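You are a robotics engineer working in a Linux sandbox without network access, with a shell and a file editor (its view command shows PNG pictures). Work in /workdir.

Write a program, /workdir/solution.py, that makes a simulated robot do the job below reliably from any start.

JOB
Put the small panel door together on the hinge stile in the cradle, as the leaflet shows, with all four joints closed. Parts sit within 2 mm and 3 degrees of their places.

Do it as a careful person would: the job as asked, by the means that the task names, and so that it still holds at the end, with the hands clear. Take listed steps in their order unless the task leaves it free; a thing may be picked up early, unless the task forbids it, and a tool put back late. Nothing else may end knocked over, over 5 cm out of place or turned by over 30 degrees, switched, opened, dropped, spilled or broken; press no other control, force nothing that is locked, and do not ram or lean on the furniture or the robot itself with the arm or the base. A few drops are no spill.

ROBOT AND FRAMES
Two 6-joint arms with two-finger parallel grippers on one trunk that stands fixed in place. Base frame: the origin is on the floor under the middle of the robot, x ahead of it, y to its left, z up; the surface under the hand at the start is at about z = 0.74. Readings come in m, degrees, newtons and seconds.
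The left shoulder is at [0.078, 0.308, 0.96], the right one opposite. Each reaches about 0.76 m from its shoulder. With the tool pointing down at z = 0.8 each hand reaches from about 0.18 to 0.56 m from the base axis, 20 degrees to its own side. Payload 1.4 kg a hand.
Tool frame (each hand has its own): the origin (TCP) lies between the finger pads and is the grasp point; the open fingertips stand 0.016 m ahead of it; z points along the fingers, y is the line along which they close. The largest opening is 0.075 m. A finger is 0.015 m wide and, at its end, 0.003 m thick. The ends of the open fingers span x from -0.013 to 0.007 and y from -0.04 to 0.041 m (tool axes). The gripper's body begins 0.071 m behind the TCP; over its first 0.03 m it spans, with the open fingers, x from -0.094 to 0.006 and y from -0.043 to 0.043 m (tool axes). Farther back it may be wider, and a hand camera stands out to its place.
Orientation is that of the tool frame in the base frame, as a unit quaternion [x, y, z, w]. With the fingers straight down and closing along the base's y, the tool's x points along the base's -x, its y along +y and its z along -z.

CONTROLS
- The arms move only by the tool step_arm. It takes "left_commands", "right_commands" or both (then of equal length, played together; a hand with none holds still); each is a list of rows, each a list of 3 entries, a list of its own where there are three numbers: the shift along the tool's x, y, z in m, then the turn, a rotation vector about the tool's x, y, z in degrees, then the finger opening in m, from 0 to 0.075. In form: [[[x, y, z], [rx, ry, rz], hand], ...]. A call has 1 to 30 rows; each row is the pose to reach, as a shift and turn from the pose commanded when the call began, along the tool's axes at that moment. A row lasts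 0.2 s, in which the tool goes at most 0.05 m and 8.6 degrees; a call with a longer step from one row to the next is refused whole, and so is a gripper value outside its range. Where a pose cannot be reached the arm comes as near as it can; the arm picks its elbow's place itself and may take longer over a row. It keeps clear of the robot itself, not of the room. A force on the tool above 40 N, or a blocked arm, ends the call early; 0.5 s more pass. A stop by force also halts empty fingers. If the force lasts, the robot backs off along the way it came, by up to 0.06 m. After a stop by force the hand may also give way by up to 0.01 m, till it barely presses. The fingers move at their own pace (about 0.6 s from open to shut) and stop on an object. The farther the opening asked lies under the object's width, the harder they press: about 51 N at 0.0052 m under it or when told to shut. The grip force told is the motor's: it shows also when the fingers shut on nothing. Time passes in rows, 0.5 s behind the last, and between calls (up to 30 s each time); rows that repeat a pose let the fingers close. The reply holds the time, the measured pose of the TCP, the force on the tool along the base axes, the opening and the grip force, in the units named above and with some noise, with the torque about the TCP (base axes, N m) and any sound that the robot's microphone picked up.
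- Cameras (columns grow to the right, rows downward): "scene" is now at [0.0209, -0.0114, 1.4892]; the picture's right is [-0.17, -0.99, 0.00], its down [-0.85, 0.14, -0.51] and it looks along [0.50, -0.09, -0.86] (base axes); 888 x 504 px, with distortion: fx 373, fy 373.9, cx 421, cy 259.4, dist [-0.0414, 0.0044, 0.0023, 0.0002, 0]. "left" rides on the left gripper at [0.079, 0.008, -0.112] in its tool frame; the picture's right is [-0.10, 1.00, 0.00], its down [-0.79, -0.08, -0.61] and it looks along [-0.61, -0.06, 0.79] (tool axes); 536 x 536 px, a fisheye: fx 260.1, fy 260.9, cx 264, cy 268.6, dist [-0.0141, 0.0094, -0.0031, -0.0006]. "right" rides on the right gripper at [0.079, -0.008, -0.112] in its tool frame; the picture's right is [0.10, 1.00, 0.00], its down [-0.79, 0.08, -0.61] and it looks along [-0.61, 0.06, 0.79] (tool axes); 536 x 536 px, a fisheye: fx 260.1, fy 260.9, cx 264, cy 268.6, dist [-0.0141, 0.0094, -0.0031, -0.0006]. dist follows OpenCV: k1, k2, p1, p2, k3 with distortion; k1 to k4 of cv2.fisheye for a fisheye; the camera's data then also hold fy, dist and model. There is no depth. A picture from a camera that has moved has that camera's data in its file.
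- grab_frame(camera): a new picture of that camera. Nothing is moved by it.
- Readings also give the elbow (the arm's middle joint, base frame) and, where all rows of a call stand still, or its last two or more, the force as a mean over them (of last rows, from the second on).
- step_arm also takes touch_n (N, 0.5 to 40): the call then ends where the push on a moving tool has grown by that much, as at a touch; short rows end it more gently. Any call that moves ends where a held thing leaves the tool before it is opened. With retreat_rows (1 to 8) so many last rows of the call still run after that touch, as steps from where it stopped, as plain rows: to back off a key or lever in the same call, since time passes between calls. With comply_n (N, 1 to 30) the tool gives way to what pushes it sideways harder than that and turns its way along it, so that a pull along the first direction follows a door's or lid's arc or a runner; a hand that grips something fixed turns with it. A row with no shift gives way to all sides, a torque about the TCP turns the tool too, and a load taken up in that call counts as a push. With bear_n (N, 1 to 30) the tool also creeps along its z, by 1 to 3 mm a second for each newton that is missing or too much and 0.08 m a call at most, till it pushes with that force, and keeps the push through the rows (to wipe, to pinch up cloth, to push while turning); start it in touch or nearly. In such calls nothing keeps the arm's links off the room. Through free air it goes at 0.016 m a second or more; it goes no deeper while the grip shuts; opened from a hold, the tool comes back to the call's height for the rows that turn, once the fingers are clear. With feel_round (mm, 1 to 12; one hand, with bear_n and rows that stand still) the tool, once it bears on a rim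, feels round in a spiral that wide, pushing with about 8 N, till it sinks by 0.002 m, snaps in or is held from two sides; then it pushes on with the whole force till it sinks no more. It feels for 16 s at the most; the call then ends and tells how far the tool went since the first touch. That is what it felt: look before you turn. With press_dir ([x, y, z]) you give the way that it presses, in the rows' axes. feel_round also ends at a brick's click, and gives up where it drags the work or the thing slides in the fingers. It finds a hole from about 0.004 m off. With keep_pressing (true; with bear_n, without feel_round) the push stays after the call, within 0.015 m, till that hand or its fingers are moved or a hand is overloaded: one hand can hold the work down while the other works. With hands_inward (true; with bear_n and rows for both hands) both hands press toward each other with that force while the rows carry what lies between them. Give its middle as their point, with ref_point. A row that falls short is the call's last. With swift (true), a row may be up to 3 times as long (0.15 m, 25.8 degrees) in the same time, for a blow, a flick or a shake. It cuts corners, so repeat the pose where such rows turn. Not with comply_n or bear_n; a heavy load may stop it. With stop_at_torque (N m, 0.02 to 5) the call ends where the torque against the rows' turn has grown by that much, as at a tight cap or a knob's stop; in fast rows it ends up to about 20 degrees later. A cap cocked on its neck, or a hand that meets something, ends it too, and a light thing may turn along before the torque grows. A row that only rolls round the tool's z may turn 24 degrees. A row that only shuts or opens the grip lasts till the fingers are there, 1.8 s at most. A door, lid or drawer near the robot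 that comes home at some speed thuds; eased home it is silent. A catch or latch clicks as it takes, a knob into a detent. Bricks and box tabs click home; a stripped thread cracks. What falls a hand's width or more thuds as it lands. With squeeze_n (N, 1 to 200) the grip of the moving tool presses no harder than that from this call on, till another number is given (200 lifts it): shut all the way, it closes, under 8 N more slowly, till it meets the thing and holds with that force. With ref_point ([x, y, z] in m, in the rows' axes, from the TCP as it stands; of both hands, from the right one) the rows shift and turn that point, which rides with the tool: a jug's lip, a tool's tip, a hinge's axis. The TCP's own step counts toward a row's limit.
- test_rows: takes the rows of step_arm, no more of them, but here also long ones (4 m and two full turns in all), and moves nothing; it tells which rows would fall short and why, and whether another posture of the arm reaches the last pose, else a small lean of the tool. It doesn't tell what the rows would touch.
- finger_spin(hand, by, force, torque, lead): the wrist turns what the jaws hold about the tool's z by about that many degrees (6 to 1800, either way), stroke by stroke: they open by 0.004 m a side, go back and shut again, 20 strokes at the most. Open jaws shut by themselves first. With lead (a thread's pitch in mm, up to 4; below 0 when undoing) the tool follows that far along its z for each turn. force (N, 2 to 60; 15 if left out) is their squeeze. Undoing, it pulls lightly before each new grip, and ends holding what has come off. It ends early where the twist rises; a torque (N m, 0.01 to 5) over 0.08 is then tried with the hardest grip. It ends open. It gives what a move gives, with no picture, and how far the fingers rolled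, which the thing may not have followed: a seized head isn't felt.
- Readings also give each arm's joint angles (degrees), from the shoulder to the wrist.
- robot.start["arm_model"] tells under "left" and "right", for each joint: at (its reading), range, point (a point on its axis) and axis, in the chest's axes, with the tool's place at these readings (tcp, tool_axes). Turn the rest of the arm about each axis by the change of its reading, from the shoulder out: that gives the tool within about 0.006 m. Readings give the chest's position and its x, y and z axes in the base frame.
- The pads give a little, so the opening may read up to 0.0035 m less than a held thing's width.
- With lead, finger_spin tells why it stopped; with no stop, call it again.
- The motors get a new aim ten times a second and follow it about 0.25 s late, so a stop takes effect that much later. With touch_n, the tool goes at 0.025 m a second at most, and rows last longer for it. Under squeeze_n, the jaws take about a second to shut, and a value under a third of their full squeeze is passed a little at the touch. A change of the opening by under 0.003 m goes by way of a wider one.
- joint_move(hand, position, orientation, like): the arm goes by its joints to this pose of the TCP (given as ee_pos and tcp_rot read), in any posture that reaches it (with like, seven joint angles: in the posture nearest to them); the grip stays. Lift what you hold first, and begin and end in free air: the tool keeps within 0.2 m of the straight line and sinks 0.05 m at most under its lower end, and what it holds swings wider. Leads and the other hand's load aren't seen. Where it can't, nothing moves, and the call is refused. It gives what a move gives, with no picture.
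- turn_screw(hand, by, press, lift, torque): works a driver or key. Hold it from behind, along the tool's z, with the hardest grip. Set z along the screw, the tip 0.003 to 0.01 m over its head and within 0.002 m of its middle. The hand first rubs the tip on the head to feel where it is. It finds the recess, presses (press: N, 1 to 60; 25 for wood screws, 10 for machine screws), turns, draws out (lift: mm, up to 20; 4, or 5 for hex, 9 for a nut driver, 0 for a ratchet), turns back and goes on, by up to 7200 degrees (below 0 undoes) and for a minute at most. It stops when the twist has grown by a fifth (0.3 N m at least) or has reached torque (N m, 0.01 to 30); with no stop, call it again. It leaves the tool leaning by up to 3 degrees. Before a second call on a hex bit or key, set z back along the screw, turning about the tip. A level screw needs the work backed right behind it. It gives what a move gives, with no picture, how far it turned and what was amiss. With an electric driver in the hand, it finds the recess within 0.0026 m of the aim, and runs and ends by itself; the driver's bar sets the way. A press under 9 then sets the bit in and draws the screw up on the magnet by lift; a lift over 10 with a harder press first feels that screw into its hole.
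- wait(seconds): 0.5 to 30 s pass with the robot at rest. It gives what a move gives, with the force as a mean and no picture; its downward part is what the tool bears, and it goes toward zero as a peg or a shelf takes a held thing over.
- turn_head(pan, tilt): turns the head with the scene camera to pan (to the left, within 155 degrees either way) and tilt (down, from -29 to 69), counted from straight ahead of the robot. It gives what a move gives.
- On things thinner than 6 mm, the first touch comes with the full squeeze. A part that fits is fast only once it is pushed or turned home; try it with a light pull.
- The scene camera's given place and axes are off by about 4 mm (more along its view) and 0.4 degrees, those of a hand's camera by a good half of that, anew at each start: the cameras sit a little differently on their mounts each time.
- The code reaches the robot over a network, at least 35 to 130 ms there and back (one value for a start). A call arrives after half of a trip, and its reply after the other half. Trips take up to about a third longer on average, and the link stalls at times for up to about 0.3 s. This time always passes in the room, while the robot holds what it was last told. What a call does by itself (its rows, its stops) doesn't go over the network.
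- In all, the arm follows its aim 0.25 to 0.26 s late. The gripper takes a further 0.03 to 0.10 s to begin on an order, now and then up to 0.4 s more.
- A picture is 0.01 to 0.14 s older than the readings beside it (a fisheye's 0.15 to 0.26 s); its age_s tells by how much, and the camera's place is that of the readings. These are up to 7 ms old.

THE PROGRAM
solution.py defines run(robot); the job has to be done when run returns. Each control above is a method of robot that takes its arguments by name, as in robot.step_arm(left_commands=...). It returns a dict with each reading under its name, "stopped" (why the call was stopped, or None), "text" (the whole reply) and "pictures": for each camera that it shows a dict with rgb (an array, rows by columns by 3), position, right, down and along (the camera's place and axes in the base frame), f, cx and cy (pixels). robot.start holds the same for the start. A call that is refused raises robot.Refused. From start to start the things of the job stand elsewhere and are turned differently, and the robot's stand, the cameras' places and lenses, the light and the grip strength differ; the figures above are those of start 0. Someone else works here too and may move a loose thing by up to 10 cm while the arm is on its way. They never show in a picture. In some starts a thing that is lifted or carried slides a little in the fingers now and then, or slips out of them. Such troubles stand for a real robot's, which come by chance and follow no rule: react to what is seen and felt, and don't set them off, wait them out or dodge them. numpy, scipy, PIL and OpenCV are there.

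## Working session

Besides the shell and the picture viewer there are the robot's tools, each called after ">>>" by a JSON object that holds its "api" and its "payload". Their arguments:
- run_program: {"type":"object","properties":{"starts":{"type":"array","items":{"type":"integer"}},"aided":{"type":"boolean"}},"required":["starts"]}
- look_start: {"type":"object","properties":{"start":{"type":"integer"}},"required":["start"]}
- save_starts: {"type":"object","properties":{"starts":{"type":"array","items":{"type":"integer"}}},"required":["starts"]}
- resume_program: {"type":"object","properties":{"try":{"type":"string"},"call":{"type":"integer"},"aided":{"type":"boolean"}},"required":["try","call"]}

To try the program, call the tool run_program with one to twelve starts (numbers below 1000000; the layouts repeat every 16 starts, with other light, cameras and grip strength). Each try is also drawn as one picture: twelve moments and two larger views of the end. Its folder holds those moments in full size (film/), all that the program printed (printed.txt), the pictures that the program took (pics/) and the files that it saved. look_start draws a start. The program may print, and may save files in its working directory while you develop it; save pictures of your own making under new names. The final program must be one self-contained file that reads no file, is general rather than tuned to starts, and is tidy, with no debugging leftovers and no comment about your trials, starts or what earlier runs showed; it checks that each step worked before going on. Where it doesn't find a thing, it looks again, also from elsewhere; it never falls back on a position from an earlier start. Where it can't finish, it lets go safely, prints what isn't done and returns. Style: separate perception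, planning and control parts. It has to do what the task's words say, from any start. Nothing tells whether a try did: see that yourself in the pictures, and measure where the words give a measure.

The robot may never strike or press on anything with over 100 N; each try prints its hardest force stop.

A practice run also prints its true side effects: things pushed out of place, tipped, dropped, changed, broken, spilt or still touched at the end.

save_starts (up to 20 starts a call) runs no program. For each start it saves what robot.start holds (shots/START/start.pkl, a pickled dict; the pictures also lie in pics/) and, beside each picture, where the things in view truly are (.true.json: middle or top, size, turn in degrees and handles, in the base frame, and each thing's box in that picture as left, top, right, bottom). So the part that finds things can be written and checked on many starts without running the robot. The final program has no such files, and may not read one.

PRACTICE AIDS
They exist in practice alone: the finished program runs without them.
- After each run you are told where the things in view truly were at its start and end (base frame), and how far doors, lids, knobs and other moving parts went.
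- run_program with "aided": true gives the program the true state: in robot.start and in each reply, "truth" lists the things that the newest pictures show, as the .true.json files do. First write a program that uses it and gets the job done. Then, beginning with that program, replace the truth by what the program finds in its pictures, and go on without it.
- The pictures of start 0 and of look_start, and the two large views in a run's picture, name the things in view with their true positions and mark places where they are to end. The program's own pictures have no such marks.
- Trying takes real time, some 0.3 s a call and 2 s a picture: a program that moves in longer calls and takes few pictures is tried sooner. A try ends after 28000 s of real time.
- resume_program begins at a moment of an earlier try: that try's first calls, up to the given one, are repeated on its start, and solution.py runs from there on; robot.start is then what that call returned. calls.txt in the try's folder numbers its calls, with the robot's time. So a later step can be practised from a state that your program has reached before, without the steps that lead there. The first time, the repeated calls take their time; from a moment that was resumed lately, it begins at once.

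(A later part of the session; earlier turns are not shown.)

```bash
cd /workdir/dev; cat p7_plan.py p7z_steps.py
```

```text
# ======================================================================================================
# Planning: clearance and paths
# ======================================================================================================

def part_balls(shape):
    """Balls along the rim of each of a part's flat blocks."""
    centres, radii = [], []
    for lo, hi in shape.blocks:
        r = (hi[1] - lo[1]) / 2
        xs, zs = (np.linspace(lo[k] + r, hi[k] - r, 2 + int((hi[k] - lo[k] - 2 * r) / (18 * MM))) for k in (0, 2))
        rim = [(x, 0, z) for x, z in itertools.product(xs, zs) if x in xs[[0, -1]] or z in zs[[0, -1]]]
        centres += rim
        radii += [r] * len(rim)
    return np.array(centres), np.array(radii)


def gaps(centres, radii, other_centres, other_radii):
    """Least gap between each of a stack of ball sets and one other set."""
    squared = (centres ** 2).sum(-1)[..., None] + (other_centres ** 2).sum(-1) - 2 * centres @ other_centres.T
    return (np.sqrt(np.maximum(squared, 0)) - radii[:, None] - other_radii).min((-1, -2))


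class Space:
    """The room that one arm has, with a given finger opening and load, among bodies and the other arm."""

    TIP_LEEWAY = 6 * MM
    TRUNK = (Body('post', Shape([box(45, 45, (0, 1600))]), np.eye(4)), Body('deck', Shape([box((-200, 130), 420, (800, 900))]), np.eye(4)))

    def __init__(self, calibration, bodies, width, load=None, other=None):
        self.calibration, self.bodies, self.other = calibration, list(bodies), other
        self.centres, self.radii = hand_balls(width)
        self.tips = np.flatnonzero((self.centres[:, 2] > 0))
        if load is not None:
            centres, radii = part_balls(load.shape)
            self.centres, self.radii = np.vstack([self.centres, apply(load.T, centres)]), np.concatenate([self.radii, radii])

    def balls(self, q):
        calibration = self.calibration
        links, radii = arm_balls(calibration.side, q + calibration.bend(q))
        centres = np.concatenate([place(calibration.tool(q), self.centres), apply(calibration.base, links)], 1)
        return centres.astype(np.float32), np.concatenate([self.radii, radii]).astype(np.float32)

    def clearance(self, q):
        """Least gap to anything for each of a stack of postures."""
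        return np.concatenate([np.zeros(0)] + [self._clearance(q[i:i + 300]) for i in range(0, len(q), 300)])

    def _clearance(self, q):
        centres, radii = self.balls(q)
        height = centres[..., 2] - TABLE_Z - radii
        height[:, self.tips] += self.TIP_LEEWAY
        gap = height.min(1)
        own = len(self.radii)
        gap = np.minimum(gap, (np.linalg.norm(centres[:, :own] - centres[:, own, None], axis=-1) - radii[:own] - radii[own]).min(1))
        for body in self.bodies + list(self.TRUNK):
            count = own if body in self.TRUNK else len(radii)
            gap = np.minimum(gap, (body.distance(centres[:, :count]) - radii[:count]).min(1))
        return gap if self.other is None else np.minimum(gap, gaps(centres, radii, *self.other) - 5 * MM)

    def rate(self, poses):
        """Joint angles, joint slack in degrees and clearance for each of a stack of tool poses."""
        q = self.calibration.joints(poses)
        room, gap = slack(q), np.full(len(q), -1.0)
        gap[room > 0] = self.clearance(q[room > 0])
        return q, room, gap

    def path(self, start, goal, margin):
        """Postures to pass on a clear way; close to its ends the way may be as tight as they are."""
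        ends = np.array([start, goal])
        tight, spots = self.clearance(ends) - 2 * MM, self.calibration.tool(ends)
        weights = np.array([1, 1, 0.7, 0.5, 0.4, 0.25])

        def clear(a, b):
            q = np.linspace(a, b, 2 + int(np.abs((b - a) * weights).sum() / (2.5 * DEG)))
            tools = self.calibration.tool(q)
            away = np.linalg.norm(tools[:, None, :3] - spots[:, :3], axis=-2) @ [0.05, 0.05, 0.05, 1]
            return (self.clearance(q) >= np.minimum(margin, (tight + 0.25 * away).min(1))).all()

        if clear(start, goal):
            return [goal]
        random, trees = np.random.default_rng(1), [[(start, None)], [(goal, None)]]
        for attempt in range(1500):
            grown, met = trees[attempt % 2], trees[1 - attempt % 2]
            if attempt % 6 < 4:
                T = self.calibration.tool(grown[random.integers(len(grown))][0])
                aim = self.calibration.joints(nudged(T, random.normal([-.04, 0, .07, 0, 0, 0], [.06, .06, .06, .25, .25, .25])))
            else:
                aim = random.uniform(np.array([-60, -30, 50, -70, 20, -110]) * DEG, np.array([70, 50, 160, 80, 160, 110]) * DEG)
            if slack(aim) < 3:
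                continue
            near = min(grown, key=lambda node: np.linalg.norm((node[0] - aim) * weights))
            aim = near[0] + (aim - near[0]) * min(1, 30 * DEG / np.linalg.norm((aim - near[0]) * weights))
            if not clear(near[0], aim):
                continue
            grown.append((aim, near))
            far = min(met, key=lambda node: np.linalg.norm((node[0] - aim) * weights))
            if clear(aim, far[0]):
                way = self._trace(grown[-1])[::-1] + self._trace(far)
                return self._shorten(way[::-1] if attempt % 2 else way, clear)
        raise Trouble(f'no clear way for the {self.calibration.side} arm')

    @staticmethod
    def _trace(node):
        way = []
        while node is not None:
            way.append(node[0])
            node = node[1]
        return way

    @staticmethod
    def _shorten(way, clear):
        kept, i = [], 0
        while i < len(way) - 1:
            i = next(j for j in range(len(way) - 1, i, -1) if j == i + 1 or clear(way[i], way[j]))
            kept.append(way[i])
        return kept


def viewpoint(space, current, targets, hiders, merit, margin, distance=(0.13, 0.3)):
    """The merit and the posture for the best look at the target points; merit rates a stack of camera positions."""
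    calibration, random = space.calibration, np.random.default_rng(2)
    count, middle = 6000, targets.mean(0)
    sight = random.normal(size=(count, 3))
    sight[:, 2] = -np.abs(sight[:, 2]) + 0.1
    sight /= np.linalg.norm(sight, axis=1, keepdims=True)
    eyes = middle - sight * random.uniform(distance[0], distance[1] + 0.15, (count, 1))
    down = np.cross(sight, np.cross(UP + 0.8 * EX + 0.7 * random.normal(size=(count, 3)), sight))
    down /= np.linalg.norm(down, axis=1, keepdims=True)
    askew = Rotation.from_rotvec(random.uniform([-0.65, -0.35, 0], [-0.25, 0.35, 0], (count, 3))).as_matrix()
    cameras = np.tile(np.eye(4), (count, 1, 1))
    cameras[:, :3, :3], cameras[:, :3, 3] = np.stack([np.cross(down, sight), down, sight], -1) @ askew, eyes
    q, room, gap = space.rate(cameras @ inv(calibration.mount))
    local = (targets - eyes[:, None]) @ cameras[:, :3, :3]
    local /= np.linalg.norm(local, axis=-1, keepdims=True)
    framed = (local[..., 2] > np.cos(53 * DEG)) & (local[..., 1] < -0.14 + 0.35 * np.maximum(np.abs(local[..., 0]) - 0.35, 0))
    score = (merit(eyes) + 4 * framed.mean(1) + 0.03 * np.minimum(room, 15) - 0.25 * np.abs(q - current).sum(1) / np.pi
             - 8 * np.maximum(np.linalg.norm(eyes - middle, axis=1) - distance[1], 0))
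    order = [i for i in np.argsort(-np.nan_to_num(score, nan=-99)) if room[i] > 5 and gap[i] > margin][:40]
    hidden = [np.any([body.hides(eyes[i], targets) for body in hiders], 0).mean() for i in order]
    return max(((score[i] - 4 * share, q[i]) for i, share in zip(order, hidden)), key=lambda found: found[0], default=(-np.inf, None))


# ======================================================================================================
# Planning: how to hold a part and bring it to its place
# ======================================================================================================

Grip = collections.namedtuple('Grip', 'T width opening')
Plan = collections.namedtuple('Plan', 'merit steps')
NO_PLAN = Plan(-np.inf, [])
RISE = 0.032


class Grips:
    """All ways to hold a shape by two opposite faces: the tool's pose in the shape's frame, the width and the firmness."""

    PAD = np.array([(x, 0, z) for x in (-6, 0, 5) for z in (14, 10, 6, 2, -2, -6)]) * MM
    TIP = np.array([(-8, 0, 16), (7, 0, 16)]) * MM

    def __init__(self, shape):
        half, e, columns = shape.blocks[0, 1], np.eye(3), []
        centres, radii = hand_balls(OPEN)
        solid = centres[:, 2] < -0.07
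        for axis in np.flatnonzero(half < 0.03):
            a, b = (axis + 1) % 3, (axis + 2) % 3
            ticks = [np.linspace(-1, 1, 5 if half[k] < 0.03 else 7 if half[k] < 0.06 else 13) * (half[k] - min(8 * MM, 0.4 * half[k])) for k in (a, b)]
            spots = np.array([pose(None, u * e[a] + v * e[b]) for u, v in itertools.product(*ticks)])
            turns = np.array([frame((0, 0, 0), np.cos(turn) * e[a] + np.sin(turn) * e[b], flip * e[axis])
                              for turn, flip in itertools.product(np.arange(0, 360, 7.5) * DEG, (1, -1))])
            stack = backed((spots[:, None] @ turns).reshape(-1, 4, 4), 8 * MM)
            covered = (np.abs(place(stack, self.PAD)) < half).all(-1).mean(1)
            room = (Body('part', shape, np.eye(4)).distance(place(stack, centres[solid])) - radii[solid]).min(1)
            keep = (covered > 0.45) & (room > 9 * MM)
            kinds = axis * len(turns) + np.tile(np.arange(len(turns)), len(spots))
            firmness = covered - 1 - 4 * np.linalg.norm(stack[:, :3, 3], axis=1)
            shallow = (np.abs(place(stack, self.TIP)) < half - 2.5 * MM).all((1, 2))
            columns.append([v[keep] for v in (stack, np.full(len(stack), 2 * half[axis]), firmness, kinds, shallow)])
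        self.poses, self.widths, self.firmness, self.kinds, self.shallow = map(np.concatenate, zip(*columns))

    def including(self, grip):
        """A copy with one more grip at its end."""
        more = copy.copy(self)
        for name, value in dict(poses=grip.T, widths=grip.width, firmness=0, kinds=-1, shallow=False).items():
            setattr(more, name, np.concatenate([getattr(self, name), [value]]))
        return more

    def shortlist(self, merit, reaches=1):
        """The best usable grip for each direction of the hand and each of so many reaches along the part."""
        order = np.argsort(-merit)[:np.isfinite(merit).sum()]
        kinds = 3 * self.kinds + (reaches > 1) * np.sign(np.round(self.poses[:, :3, 3].sum(1) / 0.12))
        return order[np.unique(kinds[order], return_index=True)[1]]


def backed(poses, distance):
    """Tool poses drawn back along their own z."""
    return poses @ pose(None, -distance * UP)


def raised(poses, height):
    return pose(None, height * UP) @ poses


def ease(calibration, bodies, tools, widths, rise=RISE):
    """How easily an arm takes or leaves a part with the tool at each of the poses: merit, at best 0, and finger opening."""
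    shape = tools.shape[:-2]
    tools, widths = tools.reshape(-1, 4, 4), np.broadcast_to(widths, shape).ravel()
    merit, opening = np.full(len(tools), -np.inf), np.zeros(len(tools))
    low = place(tools, np.array([CAMERA_BALLS[-1, :3], 0.015 * UP]))[..., 2] - [CAMERA_BALLS[-1, 3], 0]
    index = np.flatnonzero((low > TABLE_Z).all(1))
    index = index[slack(calibration.joints(raised(tools[index], rise))) > 1]
    tools = tools[index]
    q = calibration.joints(np.stack([tools, raised(tools, rise), backed(tools, 0.02), backed(tools, 0.04)], 1))
    room = slack(q).min(1)
    for width in np.unique(widths):
        rows = np.flatnonzero((room > 1) & (widths[index] == width))
        shut = Space(calibration, bodies, width).clearance(q[rows, 0])
        rows, shut = rows[shut > 2 * MM], shut[shut > 2 * MM]
        for spare in (14 * MM, 9 * MM, 5.5 * MM):
            gap = np.minimum(shut, Space(calibration, bodies, width + 2 * spare).clearance(q[rows].reshape(-1, 6)).reshape(-1, 4).min(1))
            value = np.sqrt(np.minimum(room[rows] / 12, 1)) + 2 * np.sqrt(np.clip(np.minimum(gap, spare) / (11 * MM), 0, 1)) - 3
            better = (gap > 2 * MM) & (value > merit[index[rows]])
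            merit[index[rows[better]]], opening[index[rows[better]]] = value[better], width + 2 * spare
            rows, shut = rows[gap < np.minimum(shut, 9 * MM)], shut[gap < np.minimum(shut, 9 * MM)]
    return merit.reshape(shape), opening.reshape(shape)


def in_sight(tools, mount, points):
    """For each of a stack of tool poses, the share of the points that its camera sees past the fingers."""
    cameras = tools @ mount
    local = directions((points - cameras[:, None, :3, 3]) @ cameras[:, :3, :3])
    return ((local[..., 2] > np.cos(54 * DEG)) & (local[..., 1] < -0.12 + 0.6 * np.maximum(np.abs(local[..., 0]) - 0.2, 0))).mean(1)


class Seat:
    """Where a part is to be set down: its pose, the two feet that lead the way, and their heights in mm on the way down."""

    def __init__(self, home, axes, feet, heights, flips=(), short=(0,), snug=True):
        self.home, self.axes, self.feet, self.heights = home, axes[:3, :3], apply(axes, feet), np.array(heights) * MM
        self.goals = [home] + [home @ pose(rot(axis * np.pi)) for axis in flips]
        self.short, self.snug, self.top, self.entered = short, snug, self.heights.max(), False

    @classmethod
    def in_door(cls, shape, cradle, end=0):
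        if shape is RAIL:
            return cls(cradle @ pose(rot(UP * np.pi * (end > 0)), [end * 0.1175, 0, 0.055]), cradle, [(end * 0.1175, 0, -0.022)] * 2,
                       [(28, 28), (17, 17), (9, 9), (0, 0)], [EX])
        if shape is PANEL:
            return cls(cradle @ pose(None, 0.055 * UP), cradle, [(-0.1, 0, -0.007), (0.1, 0, -0.007)],
                       [(145, 145), (131, 131), (122, 126), (112, 120), (108, 110), (60, 60), (13, 13), (0, 0)], [EX, EY, UP], (0, 0.012, 0.025, 0.04))
        return cls(cradle @ pose(None, 0.1325 * UP), cradle, [(-0.1175, 0, 0.11), (0.1175, 0, 0.11)],
                   [(29, 29), (26, 31), (17, 25), (17, 17), (9, 9), (0, 0)], [UP])

    @classmethod
    def at_rest(cls, shape, T):
        """On the bench, or in a slot of the panel rest if the part is above the bench there."""
        floor = (shape.corners @ T[2, :3]).min()
        if T[2, 3] + floor < TABLE_Z + 2 * MM:
            return cls(T, pose(None, T[:3, 3]), [floor * UP] * 2, [(20, 20), (0, 0)], snug=False)
        depth = 22 if shape is PANEL else 12
        return cls(T, T, [(-0.06, 0, floor), (0.06, 0, floor)], [(depth + 7, depth + 7), (depth - 5, depth + 2), (depth - 6, depth - 6), (0, 0)])

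    def rest_of_way(self, T):
        """This seat for a part at T that is on its way in already."""
        rest, now = copy.copy(self), self.offsets(T)[:, 2]
        rest.heights = np.vstack([now, self.heights[(self.heights < now - 2 * MM).all(1) | ~self.heights.any(1)]])
        rest.goals, rest.top, rest.entered = [self.nearest(T)], now.max(), True
        rest.short = [short for short in self.short if short < max(now.min() - 0.01, MM)]
        return rest

    def nearest(self, T):
        return min(self.goals, key=lambda goal: apart(goal, T)[1])

    def offsets(self, T):
        """Where each foot of a part at T is from its place, along the seat's axes."""
        return (apply(T @ inv(self.nearest(T)), self.feet) - self.feet) @ self.axes

    def pose(self, goal, offsets):
        """The part's pose at which its feet have these offsets."""
        moves, span = np.asarray(offsets) @ self.axes.T, self.feet[1] - self.feet[0]
        turn = np.cross(span, moves[1] - moves[0]) / max(span @ span, 1e-6)
        return shifted(turned(goal, turn, self.feet.mean(0)), moves.mean(0))

    def holds(self, T, height=2.5 * MM):
        """Whether a part at T is in this seat and no higher than that."""
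        offsets = self.offsets(T)
        return apart(self.nearest(T), T)[1] < 8 * DEG and np.abs(offsets[:, :2]).max() < 6 * MM and offsets[:, 2].max() < height


class Planner:
    """Chooses arm, grip and steps in between that bring one part from where it is to one of the fittings."""

    GRIPS = {shape: Grips(shape) for shape in (RAIL, PANEL, STILE)}
    DETOUR = 0.8

    def __init__(self, calibrations, bench, bodies, part, seats, holder=None):
        """holder is the side and the grip, if the part is in a hand already."""
        self.calibrations, self.bench, self.bodies, self.part, self.holder = calibrations, bench, bodies, part, holder
        self.grips = self.GRIPS[part.shape] if holder is None else self.GRIPS[part.shape].including(holder[1])
        self.fits = {side: self._fits(side, seats) for side in calibrations}
        self.rise = 0 if seats[0].entered else RISE

    def _ease(self, side, T, chosen=slice(None), rise=RISE):
        """Merit and opening for the chosen grips, with the part at T or at each of a stack of poses."""
        return ease(self.calibrations[side], self.bodies, T[..., None, :, :] @ self.grips.poses[chosen], self.grips.widths[chosen], rise)

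    def _takes(self, side):
        if self.holder is None:
            return self._ease(side, self.part.T, rise=self.rise)
        merit = np.full(len(self.grips.poses), -np.inf)
        merit[-1] = 0 if side == self.holder[0] else -np.inf
        return merit, np.zeros(len(merit))

    def _fits(self, side, seats):
        """For each grip, the merit of fitting the part with it and the step that does so."""
        calibration, merits, steps = self.calibrations[side], [], []
        for seat in seats:
            for goal, short in itertools.product(seat.goals, seat.short):
                merit, opening = self._ease(side, raised(goal, short), rise=seat.top + 4 * MM - short)
                seen = in_sight(goal @ self.grips.poses, calibration.mount, np.linspace(*seat.feet, 3) + 0.01 * UP)
                merits.append(merit + 0.7 * (seen - 1) + self.grips.firmness - 25 * short)
                steps.append((seat, goal, short, opening))
        return np.max(merits, 0), [('fit', side, *steps[k][:3], steps[k][3][i]) for i, k in enumerate(np.argmax(merits, 0))]

    def _grip(self, i, opening):
        return Grip(self.grips.poses[i], self.grips.widths[i], opening)

    def _take(self, side, i, opening):
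        return 'take', side, self._grip(i, opening), self.rise

    def _onward(self, places):
        """For each of a stack of resting poses, the merit of taking the part from there straight to its place."""
        best = np.full(len(places), -np.inf)
        for side, (merit, _) in self.fits.items():
            chosen = self.grips.shortlist(np.where(self.grips.shallow, merit, -np.inf), 3)
            best = np.maximum(best, (self._ease(side, places, chosen)[0] + merit[chosen]).max(1, initial=-np.inf))
        return best

    def _resting_places(self):
        """Poses at which the part can be left: on the bench, or in its slot in the panel rest."""
        shape, places = self.part.shape, []
        if shape is not PANEL:
            random, count = np.random.default_rng(3), 2500
            stances = [stance(shape, roll, 90) for roll in (0, 180)] + [stance(shape)] * (shape is STILE)
            spots = random.uniform([0.28, -0.4, 0], [0.64, 0.55, 0], (count, 3))
            poses = spun(np.array(stances)[random.integers(len(stances), size=count)], random.uniform(0, 2 * np.pi, count), spots)
            places += list(poses[self._room(poses) > 0.025][:300])
        for rest in self.bodies:
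            if rest.shape is PANEL_REST and shape is not RAIL:
                places += [rest.T @ pose(rot(UP * turn), SLOTS[shape] + along * EX) for turn in (0, np.pi) for along in (0, -0.03, 0.03)]
        return np.array(places).reshape(-1, 4, 4)

    def _room(self, poses, inside=True):
        """The gap between the part at each of the poses and the other things or the bench's rim."""
        centres, radii = part_balls(self.part.shape)
        points = place(poses, centres)
        rim = inside_bench(self.bench, points) if inside else points[..., 2] - TABLE_Z
        return (np.min([rim, *(body.distance(points) for body in self.bodies)], 0) - radii).min(1)

    def _direct(self, takes):
        best = NO_PLAN
        for side, (merit, opening) in takes.items():
            total = merit + self.fits[side][0]
            i = total.argmax()
            if total[i] > best.merit:
                best = Plan(total[i], [self._take(side, i, opening[i]), self.fits[side][1][i]])
        return best

    def _relay(self, takes, dead_end):
        """Puts the part down where it can be taken with a better grip; dead_end is the merit of a place where it can't."""
        places, best = self._resting_places(), NO_PLAN
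        onward = np.maximum(self._onward(places), dead_end - 10 * np.linalg.norm(places[:, :2, 3] - [0.4, 0.2], axis=1))
        for side, (merit, opening) in takes.items():
            chosen = self.grips.shortlist(merit + self.grips.firmness)
            if len(chosen) and len(places):
                lay, release = self._ease(side, places, chosen)
                total = (merit + self.grips.firmness)[chosen] + lay + onward[:, None] - self.DETOUR
                k, j = np.unravel_index(total.argmax(), total.shape)
                if total[k, j] > best.merit:
                    best = Plan(total[k, j], [self._take(side, chosen[j], opening[chosen[j]]),
                                              ('fit', side, Seat.at_rest(self.part.shape, places[k]), places[k], 0, release[k, j])])
        return best

    def _hand_over(self, takes, giver, taker):
        """Passes the part through the air to the other hand, which fits it."""
        grips, (merit, opening), random, count = self.grips, takes[giver], np.random.default_rng(4), 1200
        first, second = grips.shortlist(merit + grips.firmness, 2), grips.shortlist(self.fits[taker][0], 2)
        if not len(first) or not len(second):
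            return NO_PLAN
        centres, radii = hand_balls(0.05)
        room = np.array([gaps(place(grips.poses[second], centres), radii, apply(grips.poses[i], centres), radii) for i in first])
        pairs = np.where(room > 12 * MM, 30 * np.minimum(room - 0.04, 0), -np.inf) + (merit + grips.firmness)[first, None] + self.fits[taker][0][second]
        rows, columns = np.unravel_index(np.argsort(-pairs, axis=None)[:min(np.isfinite(pairs).sum(), 300)], pairs.shape)
        if not len(rows):
            return NO_PLAN
        picks = random.integers(len(rows), size=20 * count)
        first, second, merits = first[rows[picks]], second[columns[picks]], pairs[rows[picks], columns[picks]] - self.DETOUR
        places = np.tile(np.eye(4), (len(picks), 1, 1))
        places[:, :3, :3] = Rotation.random(len(picks), random_state=4).as_matrix()
        places[:, :3, 3] = random.uniform([0.3, -0.12, 0.92], [0.48, 0.12, 1.12], (len(picks), 3))
        both = [(self.calibrations[side], places @ grips.poses[chosen], grips.widths[chosen]) for side, chosen in ((giver, first), (taker, second))]
        usable = np.flatnonzero(np.min([slack(c.joints(tools)) for c, tools, _ in both], 0) > 8)[:count]
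        usable = usable[self._room(places[usable], inside=False) > 0.04]
        merits = merits[usable] + sum(ease(c, self.bodies, tools[usable], widths[usable], 0.01)[0] for c, tools, widths in both)
        for k, total in sorted(zip(usable, merits), key=lambda item: -item[1])[:60]:
            (centres, radii), (other, other_radii) = (Space(c, [], 0.05).balls(c.joints(tools[k:k + 1])) for c, tools, _ in both)
            if gaps(centres, radii, other[0], other_radii)[0] > 12 * MM:
                i, j = first[k], second[k]
                return Plan(total, [self._take(giver, i, opening[i]), ('hand_over', giver, places[k], self._grip(j, grips.widths[j] + 0.028)),
                                    self.fits[taker][1][j]])
        return NO_PLAN

    def _fingertips(self, side, width):
        """Tool poses, in the part's frame, that put the tips of the open or shut fingers on its top, and how far off its middle."""
        T, half = self.part.T, self.part.shape.blocks[0, 1]
        axis, outward = unit(T[:3, half.argmax()] * [1, 1, 0]), unit((T[:3, 3] - [0.06, 0.3 * SIDES[side], 0]) * [1, 1, 0])
        across = np.cross(axis, UP) * np.sign(np.cross(axis, UP) @ outward)
        breadth, top = np.abs(across @ T[:3, :3]) @ half, np.array([*T[:2, 3], self.part.corners[:, 2].max()])
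        spots = [along * axis - near * breadth * across for along in (0, -0.018, 0.018) for near in (0, 0.35)]
        skews = (0,) if breadth < 0.02 else (0, -20, 20)
        turns = ([(np.cross(UP, across), skew, roll) for skew in skews for roll in (0, 180)] if width else
                 [(np.cross(UP, outward), 0, roll) for roll in (0, -45, 45, -75, 75, -105, 105)])
        tools = np.array([frame(top + spot, -UP, rot(UP * skew * DEG) @ y) @ pose(rot(EY * tilt * DEG) @ rot(UP * roll * DEG))
                          for spot, (y, skew, roll), tilt in itertools.product(spots, turns, (0, -20, -33, -43, -52))])
        off_middle = np.linalg.norm(tools[:, :3, 3] - top, axis=1)
        tools = backed(tools, 0.016)
        tools[:, 2, 3] += top[2] - place(tools, np.array(list(itertools.product((-8, 7), (-3, 3), (16,)))) * MM)[..., 2].min(1)
        return inv(T) @ tools, off_middle

    def _drag(self, side, width):
        """Slides the part over the bench to where it can be taken; under two fingertips apart it can be turned too."""
        T, calibration, random, count = self.part.T, self.calibrations[side], np.random.default_rng(5), 1500
        hands, off_middle = self._fingertips(side, width)
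        space = Space(calibration, self.bodies, width)
        _, room, gap = space.rate(np.concatenate([T @ hands, raised(T @ hands, 0.02)]))
        usable = ((room > 1) & (gap > 5 * MM)).reshape(2, -1).all(0)
        if not usable.any():
            return NO_PLAN
        hands, off_middle = hands[usable], off_middle[usable]
        moves = random.uniform(-1, 1, (count, 3)) * [0.14, 0.14, 70 * DEG * (width > 0)] * random.uniform(0.2, 1, (count, 1))
        trails = np.stack([spun(np.tile(T, (count, 1, 1)), s * moves[:, 2], s * moves * [1, 1, 0]) for s in np.linspace(0, 1, 6)], 1)
        room = self._room(trails.reshape(-1, 4, 4)).reshape(count, -1)
        free = np.flatnonzero((room[:, 1:] > np.minimum(room[:, :1] + 2 * MM, 8 * MM)).all(1))[:300]
        moves, trails = moves[free], trails[free]
        tools = trails[:, None] @ hands[:, None]
        room = slack(calibration.joints(np.concatenate([tools, raised(tools[:, :, -1:], 0.02)], 2))).min(-1)
        comfort = np.where(room > 1, np.sqrt(np.clip(room / 12, 0, 1)) - 1 - 12 * off_middle, -np.inf)
        choice = np.argsort(-comfort - random.uniform(0, 0.3, comfort.shape), axis=1)[:, :8]
        tools, comfort = tools[np.arange(len(moves))[:, None], choice], np.take_along_axis(comfort, choice, 1)
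        comfort[space.rate(tools.reshape(-1, 4, 4))[2].reshape(tools.shape[:3]).min(-1, initial=1) < 5 * MM] = -np.inf
        usable = np.flatnonzero(np.isfinite(comfort.max(1, initial=-np.inf)))[:120]
        if not len(usable):
            return NO_PLAN
        toppling = 15 * (self.part.corners[:, 2].max() > TABLE_Z + 0.03)
        total = (np.min([self._worth(trails[usable, k]) for k in (-1, -2)], 0) + comfort[usable].max(1)
                 - np.abs(moves[usable]) @ [2 + toppling, 2 + toppling, 0.2] - self.DETOUR * (1 if width else 1.5))
        k = usable[total.argmax()]
        return Plan(total.max(), [('drag', side, tools[k, comfort[k].argmax()], width)])

    def _worth(self, places):
        """How good each of a stack of poses, all in the part's present stance, is for going on from."""
        tools = self.part.T @ self.grips.poses
        low = place(tools, np.array([CAMERA_BALLS[-1, :3], 0.016 * UP]))[..., 2] - TABLE_Z
        chosen = self.grips.shortlist(np.where((low > [0.035, 0.004]).all(1) & (np.abs(tools[:, 2, 1]) < 0.3), self.grips.firmness, -np.inf), 3)
        taking = np.max([self._ease(side, places, chosen)[0].max(1, initial=-np.inf) for side in self.calibrations], 0)
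        return np.max([self._onward(places), taking - 2, -5 - 10 * places[:, 0, 3]], 0)

    def put_down(self):
        """Any way to leave the part that is in a hand."""
        return self._relay({side: self._takes(side) for side in self.calibrations}, -20).steps[1:]

    def plan(self):
        takes = {side: self._takes(side) for side in self.calibrations}
        plans = [self._direct(takes)]
        if self.rise and plans[0].merit < -2:
            plans.append(self._relay(takes, -5))
        if self.rise and max(plan.merit for plan in plans) < -3:
            plans += [self._hand_over(takes, *sides) for sides in itertools.permutations(self.calibrations)]
        if self.holder is None and max(merit.max() for merit, _ in takes.values()) < -0.8 and self.part.corners[:, 2].max() < TABLE_Z + 0.05:
            plans += [self._drag(side, width) for side in self.calibrations for width in (0.055, 0)]
        best = max(plans, key=lambda plan: plan.merit)
        return Plan(best.merit, best.steps[self.holder is not None:])
```

```bash
cd /workdir/dev; cat p8_control.py p8z_hands.py p9_job.py
```

```text
# ======================================================================================================
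# Control: moving the arms
# ======================================================================================================

class Arm:
    """Drives one arm by its joint angles and keeps track of what it was told and what it holds."""

    TREMOR = np.array([0.42, 1.1, -0.9, 0.65, 0.55, 0.55]) * DEG

    def __init__(self, robot, side):
        self.robot, self.side, self.calibration = robot, side, Calibration(side)
        self.grip, self.load, self.girth, self.bias = OPEN, None, 0, np.zeros(6)
        self._note(robot.start)
        self.aim = self.q

    def _note(self, reply):
        T = pose(Rotation.from_quat(reply[self.side + '_tcp_rot']).as_matrix(), reply[self.side + '_ee_pos'])
        q = joints(self.side, T)
        read = np.delete(reply[self.side + '_joint angles'], 2) * DEG
        self.q = q if np.abs(q - read).max() < 0.5 * DEG else read
        self.width, self.force = reply[self.side + '_grip_width'], np.array(reply[self.side + '_ft_force'])

    @property
    def tool(self):
        return self.calibration.tool(self.q)

    @property
    def margin(self):
        """The room to keep from things on the way, which shrinks as the arm is calibrated."""
        return 0.02 + 0.035 / (1 + len(self.calibration.postures)) ** 2

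    @property
    def held(self):
        return self.load.at(self.tool @ self.load.T)

    def links(self):
        centres, radii = arm_balls(self.side, (self.q + self.calibration.bend(self.q))[None])
        return apply(self.calibration.base, centres[0]), radii

    def synchronise(self):
        """Commands the present pose outright, so that later steps count from a known one."""
        self.aim = np.clip(self.q, Q_LOW + DEG, Q_HIGH - DEG)
        T = forward(self.side, self.aim)
        try:
            self._note(self.robot.joint_move(hand=self.side, position=T[:3, 3].tolist(),
                                             orientation=Rotation.from_matrix(T[:3, :3]).as_quat().tolist()))
        except self.robot.Refused:
            pass

    def play(self, postures):
        """Passes through the postures, one row each unless a step is too long for that."""
        rows, last = [], self.aim
        for q in postures:
            q = np.clip(q, Q_LOW + 0.3 * DEG, Q_HIGH - 0.3 * DEG)
            q[2] = max(q[2], FOREARM_SET + 4 * DEG)
            for count in itertools.count(1):
                steps = np.linspace(last, q, count + 1)
                tools = forward(self.side, steps)
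                moves = np.array([apart(a, b) for a, b in zip(tools, tools[1:])])
                if (moves.max(0) <= [0.04, 8 * DEG]).all() and np.abs(q - last).max() / count < 12 * DEG:
                    break
            rows += list(steps[1:])
            last = q
        for first in range(0, len(rows), 30):
            back, batch = inv(forward(self.side, self.aim)), rows[first:first + 30]
            commands = [[D[:3, 3].tolist(), (rotvec(D) / DEG).tolist(), self.grip] for D in back @ forward(self.side, batch)]
            reply = self.robot.step_arm(**{self.side + '_commands': commands})
            self._note(reply)
            self.aim = self.q if reply['stopped'] else batch[-1]
            if self.load and self.width < 0.35 * self.girth:
                name, self.load = self.load.name, None
                raise Trouble(f'the {name} has slipped out of the {self.side} hand')
            if reply['stopped']:
                raise Trouble(f'the {self.side} arm was stopped: {reply["stopped"]}')

    def tremble(self, way, fading=10, lead=0):
        """Follows the readings in way with a tremor, which frees the joints of their friction and then fades."""
        rows = np.array(list(way) + [way[-1]] * (fading + 1)) + self.bias + lead
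        size = np.concatenate([np.full(len(way), 0.9), np.linspace(1, 0.35, fading), [0]])
        self.play(rows + np.outer(size * (-1) ** (np.arange(len(rows)) // 2), self.TREMOR))

    def settle(self, way, tolerance=1.2 * MM, tries=2):
        """Follows the readings in way through free air and comes to rest at the last, learning the joints' sag."""
        for _ in range(tries):
            self.tremble(way)
            error = way[-1] - self.q
            shift, turn = apart(forward(self.side, way[-1]), forward(self.side, self.q))
            if shift > 4 * MM: note('  settle', error / DEG * 10, f'{shift / MM:.1f}mm {turn / DEG:.2f}', 'bias', self.bias / DEG * 10)  #D
            if np.abs(error).max() > 2.5 * DEG:
                raise Trouble(f'the {self.side} arm is held back')
            self.bias = np.clip(self.bias + np.where(np.abs(error) > 0.3 * DEG, 0.8, 0.5) * error, -4 * DEG, 4 * DEG)
            if shift + 0.08 * turn < tolerance:
                break
            way = way[-1:]

    def line(self, T, step=6 * MM):
        """Readings along the straight way from the present true pose to T."""
        start = self.tool
        shift, turn = apart(T, start)
        count = max(1, int(np.ceil(max(shift / step, turn / (step / 0.15)))))
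        q = self.calibration.joints(np.array([blend(start, T, (i + 1) / count) for i in range(count)]))
        if not (slack(q) > -2).all():
            raise Trouble(f'the {self.side} arm cannot reach')
        return list(q)

    def glide(self, T, **options):
        """Goes straight through free air to the true pose T."""
        self.settle(self.line(T), **options)

    def effort(self, force, point, torque=(0, 0, 0)):
        """The lead of the command over the joints at which the tool exerts a force at a point, and a torque."""
        return jacobian(self.side, self.q, point).T @ np.concatenate([force, torque]) / STIFFNESS

        self.grip = float(np.clip(opening, 0, OPEN))
        self.play([self.aim] * 3)


# ======================================================================================================
# Control: looking, taking, sliding and fitting
# ======================================================================================================

PARKED = np.array([-55, -12, 115, 72, 90, 0]) * DEG


class Hands:
    """Carries out the steps of a plan with both arms, watching each as it goes."""

    def __init__(self, arms, sight):
        self.arms, self.sight = arms, sight

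    def other(self, arm):
        return next(a for a in self.arms.values() if a is not arm)

    def space(self, arm, alone=False):
        other = self.other(arm)
        centres, radii = Space(other.calibration, [], other.width, other.load).balls(other.q[None])
        return Space(arm.calibration, self.sight.bodies, arm.width, arm.load, None if alone else (centres[0], radii))

    def travel(self, arm, q):
        arm.calibration.correct()
        arm.play([posture + arm.bias for posture in self.space(arm).path(arm.q, q, arm.margin)])

    def park(self, arm):
        if np.abs(arm.q - PARKED).max() > 5 * DEG:
            self.travel(arm, PARKED)

    def go(self, arm, T):
        """Travels to the true tool pose T and comes to rest there."""
        arm.calibration.correct()
        q = arm.calibration.joints(T)
        if slack(q) < -1.5:
            raise Trouble(f'the {arm.side} arm cannot reach')
        self.travel(arm, q)
        arm.settle([q])

    def peek(self, arms, targets, merit, distance, unsure=(), room=0.01):
        """Looks at the target points with whichever of the arms gets the best view of them. Returns the fit."""
        options = []
        for arm in arms:
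            arm.calibration.correct()
            options.append((*viewpoint(self.space(arm, True), arm.q, targets, self.sight.bodies, merit, arm.margin + room, distance), arm))
        _, q, arm = max(options, key=lambda option: option[0])
        if q is None:
            raise Trouble('there is no place to look from')
        self.park(self.other(arm))
        self.travel(arm, q)
        arm.settle([q], tries=1)
        return self.sight.look([arm], unsure)

    def _behold(self, arm, part, unsure=False):
        """Looks at a part that the hand is closing in on, and forgets its place if it is not there."""
        if not self.sight.confirms(part, self.sight.look([arm], [part] * unsure)):
            part.doubtful = True
            raise Trouble(f'the {part.name} is not where it was')

    def _grasp(self, arm, part, grip):
        arm.set_grip(grip.opening)
        self.go(arm, backed(part.T @ grip.T, 0.04))
        part.cov = part.cov + spread([3, 3, 1], [0.5, 0.5, 2])
        self._behold(arm, part, True)
        for distance in (0.018, 0):
            arm.glide(backed(part.T @ grip.T, distance))
            self._behold(arm, part)
        if apart(arm.tool, part.T @ grip.T)[0] > 2 * MM:
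            arm.glide(part.T @ grip.T)
        note('before close', difference(arm.tool, part.T @ grip.T) / ([MM] * 3 + [DEG] * 3))  #D
        arm.set_grip(0)
        note('width', arm.width)  #D
        if not -4 * MM < arm.width - grip.width < 2 * MM:
            arm.set_grip(grip.opening)
            part.doubtful = True
            raise Trouble(f'the {arm.side} hand did not get hold of the {part.name}')
        self.sight.bodies.remove(part)
        arm.load, arm.girth = part.at(inv(arm.tool) @ part.T), grip.width
        arm.load.cov = spread(2.5, 2.5)

    def _let_go(self, arm, opening):
        arm.load = None
        arm.set_grip(opening)
        arm.tremble(arm.line(backed(arm.tool, 0.04)), 0)

    def take(self, part, side, grip, rise):
        arm = self.arms[side]
        self.park(self.other(arm))
        self._grasp(arm, part, grip)
        T0 = arm.load.T  #D
        arm.tremble(arm.line(raised(arm.tool, rise), 4 * MM), 6)
        self.sight.look([arm])
        note('in hand', difference(arm.load.T, T0) / ([MM] * 3 + [DEG] * 3), tru(self, arm.held))  #D

    def hand_over(self, part, side, T, grip):
        giver, taker = self.arms[side], self.other(self.arms[side])
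        self.go(giver, T @ inv(giver.load.T))
        giver.load.cov = spread(3, 3)
        self.sight.look([giver])
        part.T, part.cov, load, giver.load = giver.held.T, spread(4, 1.5), giver.load, None
        self.sight.bodies.append(part)
        try:
            self._grasp(taker, part, grip)
        except Trouble:
            self.sight.bodies.remove(part)
            giver.load = load
            raise
        self._let_go(giver, giver.girth + 0.028)
        self.sight.look([taker])
        self.park(giver)

    def drag(self, part, side, way, width):
        arm, planned = self.arms[side], part.T
        self.park(self.other(arm))
        arm.set_grip(width)
        self.go(arm, raised(way[0], 0.02))
        part.cov = part.cov + spread([3, 3, 1], [0.5, 0.5, 2])
        self._behold(arm, part, True)
        way = way + pose(np.zeros((3, 3)), (part.T - planned)[:3, 3] * [1, 1, 0]) * [[1], [1], [1], [0]]
        arm.glide(raised(way[0], 3 * MM))
        tips = apply(way[0], 0.016 * UP)
        arm.tremble(arm.line(way[0]), 4, arm.effort(-5 * UP, tips))
        start, trail = arm.tool, arm.calibration.joints(np.array([blend(a, b, s) for a, b in zip(way, way[1:]) for s in np.linspace(0.2, 1, 5)]))
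        arm.tremble(trail, 3, arm.effort(-5 * UP, tips))
        move = difference(arm.tool @ inv(start) @ part.T, part.T) * 0.9
        part.T, part.cov = nudged(part.T, move * [1, 1, 0, 0, 0, 1]), spread([10, 10, 0.5], [0.5, 0.5, 10])
        arm.tremble(arm.line(raised(arm.tool, 0.02)), 6)
        self._behold(arm, part, True)

    def _watcher(self, arm, seat):
        """Puts the other hand's camera where it sees the part's feet across the holding hand's line of sight."""
        watcher = self.other(arm)
        watcher.calibration.correct()
        feet = seat.feet + max(seat.top - 0.012, 0) * UP
        spot = feet.mean(0)
        targets = (feet[:, None] + np.array(list(itertools.product((-1, 1), repeat=3))) * 0.02).reshape(-1, 3)
        own = unit((arm.calibration.camera(arm.q)[:3, 3] - spot) * [1, 1, 0])
        way = arm.calibration.joints(np.array([raised(arm.tool, -drop) for drop in np.linspace(0, seat.top + 0.01, 4)] + [backed(arm.tool, 0.04)]))
        centres, radii = self.space(arm).balls(way[np.isfinite(way).all(1)])
        space = self.space(watcher)
        space.other = np.vstack(centres), np.tile(radii, len(centres))

        def merit(eyes):
            sight = directions(eyes - spot)
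            return 4 * np.minimum(np.abs(np.cross(sight, own)[:, 2]), 0.75) - 12 * np.linalg.norm(eyes - spot, axis=1)

        q = viewpoint(space, watcher.q, targets, self.sight.bodies, merit, 0.025, (0.12, 0.25))[1]
        if q is None:
            return []
        self.travel(watcher, q)
        watcher.settle([q], tries=1)
        note('watcher', (watcher.calibration.camera(q)[:3, 3] - spot) @ seat.axes / MM, 'own', own @ seat.axes)  #D
        return [watcher]

    def fit(self, part, side, seat, goal, short, opening):
        """Lowers the held part into a seat, station by station, lets go short of it by so much and backs away."""
        arm, sight = self.arms[side], self.sight
        hand = (goal @ inv(arm.load.T) @ pose(None, -0.1 * UP))[:3, 3]
        far_first = 1 if seat.entered or np.argmax(np.linalg.norm(seat.feet - hand, axis=1)) == 0 else -1
        stations = [np.outer(np.maximum(heights[::far_first], short), UP) for heights in seat.heights]

        def tool_at(offsets):
            return seat.pose(goal, offsets) @ inv(arm.load.T)

        def measure():
            sight.look(eyes)
            offsets = seat.offsets(arm.held.T)
            note('    feet', (offsets / MM).ravel(), 'tilt', rotvec(inv(goal) @ arm.held.T) / DEG, 'F', arm.force, tru(self, arm.held))  #D
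            return offsets

        if not seat.entered:
            approach = max((0.002, 0.007, 0.012), key=lambda rise: min(slack(arm.calibration.joints(raised(tool_at(stations[0]), rise))), 2) + rise)
            self.go(arm, raised(tool_at(stations[0]), approach))
        eyes = [arm] + (self._watcher(arm, seat) if seat.snug else [])
        arm.load.cov = spread(3, 3)
        measure()
        if arm.load.doubtful:
            raise Trouble(f'the {part.name} is not as it should be in the hand')
        for _ in range(4 * (seat.snug and not seat.entered)):
            arm.glide(tool_at(stations[0]))
            if np.abs(measure() - stations[0])[:, :2].max() < 0.9 * MM:
                break
        checkpoint(self, 'hover_' + part.name[0] + part.name[-1])  #D
        for station, above in zip(stations[1:], stations):
            if (station == above).all():
                continue
            note('  station', station[:, 2] / MM)  #D
            for attempt in range(7):
                arm.tremble(arm.line(tool_at(station), 2.5 * MM), 6)
                now = measure()[:, 2]
                stuck = now - station[:, 2] > (2.5 if station.any() else 1.2) * MM
                if not stuck.any():
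                    break
                resting = np.outer(np.maximum(station[:, 2], now - 1.5 * MM), UP)
                swing = np.outer(stuck if attempt % 2 == 0 else [1, 1], (EY, EX)[attempt % 2]) * (2.5 + 0.6 * attempt) * MM * seat.snug
                way = arm.calibration.joints(np.array([tool_at(resting + swing * np.sin(a)) for a in np.linspace(0, 4 * np.pi, 21)]))
                arm.tremble(way, 2, arm.effort(-(1.5 + 0.4 * attempt) * UP, (seat.feet + np.outer(now, UP))[stuck].mean(0)))
                note('  jiggled', attempt, (seat.offsets(arm.held.T) / MM).ravel())  #D
            else:
                raise Trouble(f'the {part.name} does not go in')
        part.T, part.cov = goal, spread([0.6, 0.6, 0.6 + 0.2 * short / MM], 0.4) if seat.snug else spread([2, 2, 0.3], [0.3, 0.3, 2])
        sight.bodies.append(part)
        self._let_go(arm, opening)
        arm.settle([arm.aim - arm.bias], tries=1)
        seen = sight.confirms(part, sight.look(eyes, [part]))
        note('placed', (seat.offsets(part.T) / MM).ravel(), tru(self, part))  #D
        if not seen:
            part.doubtful = True
            raise Trouble(f'the {part.name} is not where it was put')


# ======================================================================================================
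# The job
# ======================================================================================================

class Job:
    """Decides what to do next from what is seen, until the door is together."""

    HEAD_POSES = [(0, 56), (25, 52), (-25, 52), (0, 66), (0, 42)]
    ROUNDS = 24

    def __init__(self, robot):
        self.robot, self.arms = robot, {side: Arm(robot, side) for side in SIDES}
        self.sight = Sight(robot, self.arms)
        self.hands, self.head = Hands(self.arms, self.sight), None
        globals()['JOB'] = self  #D

    def survey(self):
        """Finds all things, from the head if it can, else with the hands' cameras."""
        sight = self.sight
        for arm in self.arms.values():
            self.hands.park(arm)
        for head in self.HEAD_POSES:
            if head != self.head:
                self.robot.turn_head(pan=head[0], tilt=head[1])
                self.head = head
            sight.take_stock([sight.overview()])
            if not sight.missing():
                return
        raise Trouble(f'cannot find the {" and the ".join(sight.missing())}')

    def calibrate(self, arm):
        """Looks at the cradle from three sides to learn how the arm differs from its readings."""
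        cradle, s = self.sight.named('cradle'), SIDES[arm.side]
        for direction in ([-1, 0.5 * s, 2.5], [-0.3, 1.2 * s, 1], [-1, -0.1 * s, 0.6]):
            self.hands.peek([arm], cradle.corners, lambda eyes: 4 * directions(eyes - cradle.T[:3, 3]) @ unit(direction), (0.2, 0.33))

    def inspect(self, name):
        """Looks closely at a loose part until its stance and, for a rail, its grooved side are clear."""
        sight, part, arms = self.sight, self.sight.named(name), self.arms.values()
        if part.doubtful:
            middle, views = part.T[:3, 3], [sight.scene]
            for side in (1, -1):
                slant = unit(UP + 0.8 * side * unit(np.cross(UP, part.T[:3, part.shape.bounds[1].argmax()]) + 1e-3 * EX))
                views = self.hands.peek(arms, part.corners, lambda eyes: 4 * directions(eyes - middle) @ slant, (0.17, 0.26), room=0.03).views + views
            part = sight.discover(name, views, (middle, 0.12))
            if part is None:
                sight.bodies.remove(sight.named(name))
                raise Trouble(f'the {name} was lost from sight')
            part.doubtful = False
        if part.shape is RAIL and not part.grooved:
            for face in (1, -1):
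                normal, middle = face * part.T[:3, 0], apply(part.T, 0.0235 * face * EX)
                if normal[2] > -0.5:
                    targets = apply(part.T, [(0.0235 * face, 0, z) for z in np.linspace(-0.05, 0.05, 9)])
                    self.hands.peek(arms, targets, lambda eyes: 0.9 * (eyes - middle) @ normal / ((eyes - middle) ** 2).sum(1), (0.11, 0.2), [part])
            g = true_groove(self, part)
            note('marks', g, (np.array(part.marks).reshape(-1, 4) * 100).round().astype(int).tolist())
            if g < 0:
                part.T = part.T @ pose(rot(UP * np.pi))
            part.grooved = True

    def next_task(self):
        """The parts that may go in next and their seats; none when the door is together."""
        cradle = self.sight.named('cradle').T
        things = self.sight.bodies + self.sight.loads()
        for shape, ends in ((RAIL, (-1, 1)), (PANEL, (0,)), (STILE, (0,))):
            parts, seats = [body for body in things if body.shape is shape], []
            for seat in (Seat.in_door(shape, cradle, end) for end in ends):
                entered = [part for part in parts if part in self.sight.bodies and seat.holds(part.T, seat.top - 8 * MM)]
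                if entered and not seat.holds(entered[0].T):
                    return entered, [seat.rest_of_way(entered[0].T)]
                parts, seats = [part for part in parts if part not in entered], seats + [seat] * (not entered)
            if seats:
                return parts, seats
        return [], []

    def planner(self, part, seats):
        holder = next(((arm.side, Grip(inv(arm.load.T), arm.girth, 0)) for arm in self.arms.values() if arm.load), None)
        for arm in self.arms.values():
            arm.calibration.correct()
        calibrations = {side: arm.calibration for side, arm in self.arms.items()}
        return Planner(calibrations, self.sight.bench, self.sight.besides(part), part, seats, holder)

    def advance(self):
        """Brings one part to its place, or a step nearer to it. Returns whether the door is together."""
        loads = self.sight.loads()
        if not loads:
            self.survey()
        parts, seats = self.next_task()
        if not parts:
            return True
        if loads:
            parts = [part for part in parts if part.name == loads[0].name]
        elif not seats[0].entered:
            for part in parts:
                self.inspect(part.name)
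            parts = [self.sight.named(part.name) for part in parts]
            parts = [part for part in parts if not lies_under(part, self.sight.besides(part))] or parts
        plans = [(self.planner(part, seats).plan(), part) for part in parts]
        plans = [(plan, part) for plan, part in plans if plan.steps]
        if not plans:
            raise Trouble(f'found no way to bring the {parts[0].name} to its place')
        plan, part = min(plans, key=lambda option: option[0].merit)
        note('PLAN', part.name, say(plan, part, self.sight.named('cradle').T))  #D
        for action, *details in plan.steps:
            getattr(self.hands, action)(part, *details)
        checkpoint(self, f'done{_calls()}')  #D
        return False

    def recover(self):
        """Gets the hands clear after a step went wrong."""
        for arm in self.arms.values():
            arm.synchronise()

    def work(self):
        for arm in self.arms.values():
            arm.synchronise()
            arm.play([PARKED])
        self.survey()
        for side in ('right', 'left'):
            self.calibrate(self.arms[side])
        self.loop()

    def loop(self):
        for _ in range(self.ROUNDS):
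            if self.advance():
                return


def run(robot):
    Job(robot).work()
```

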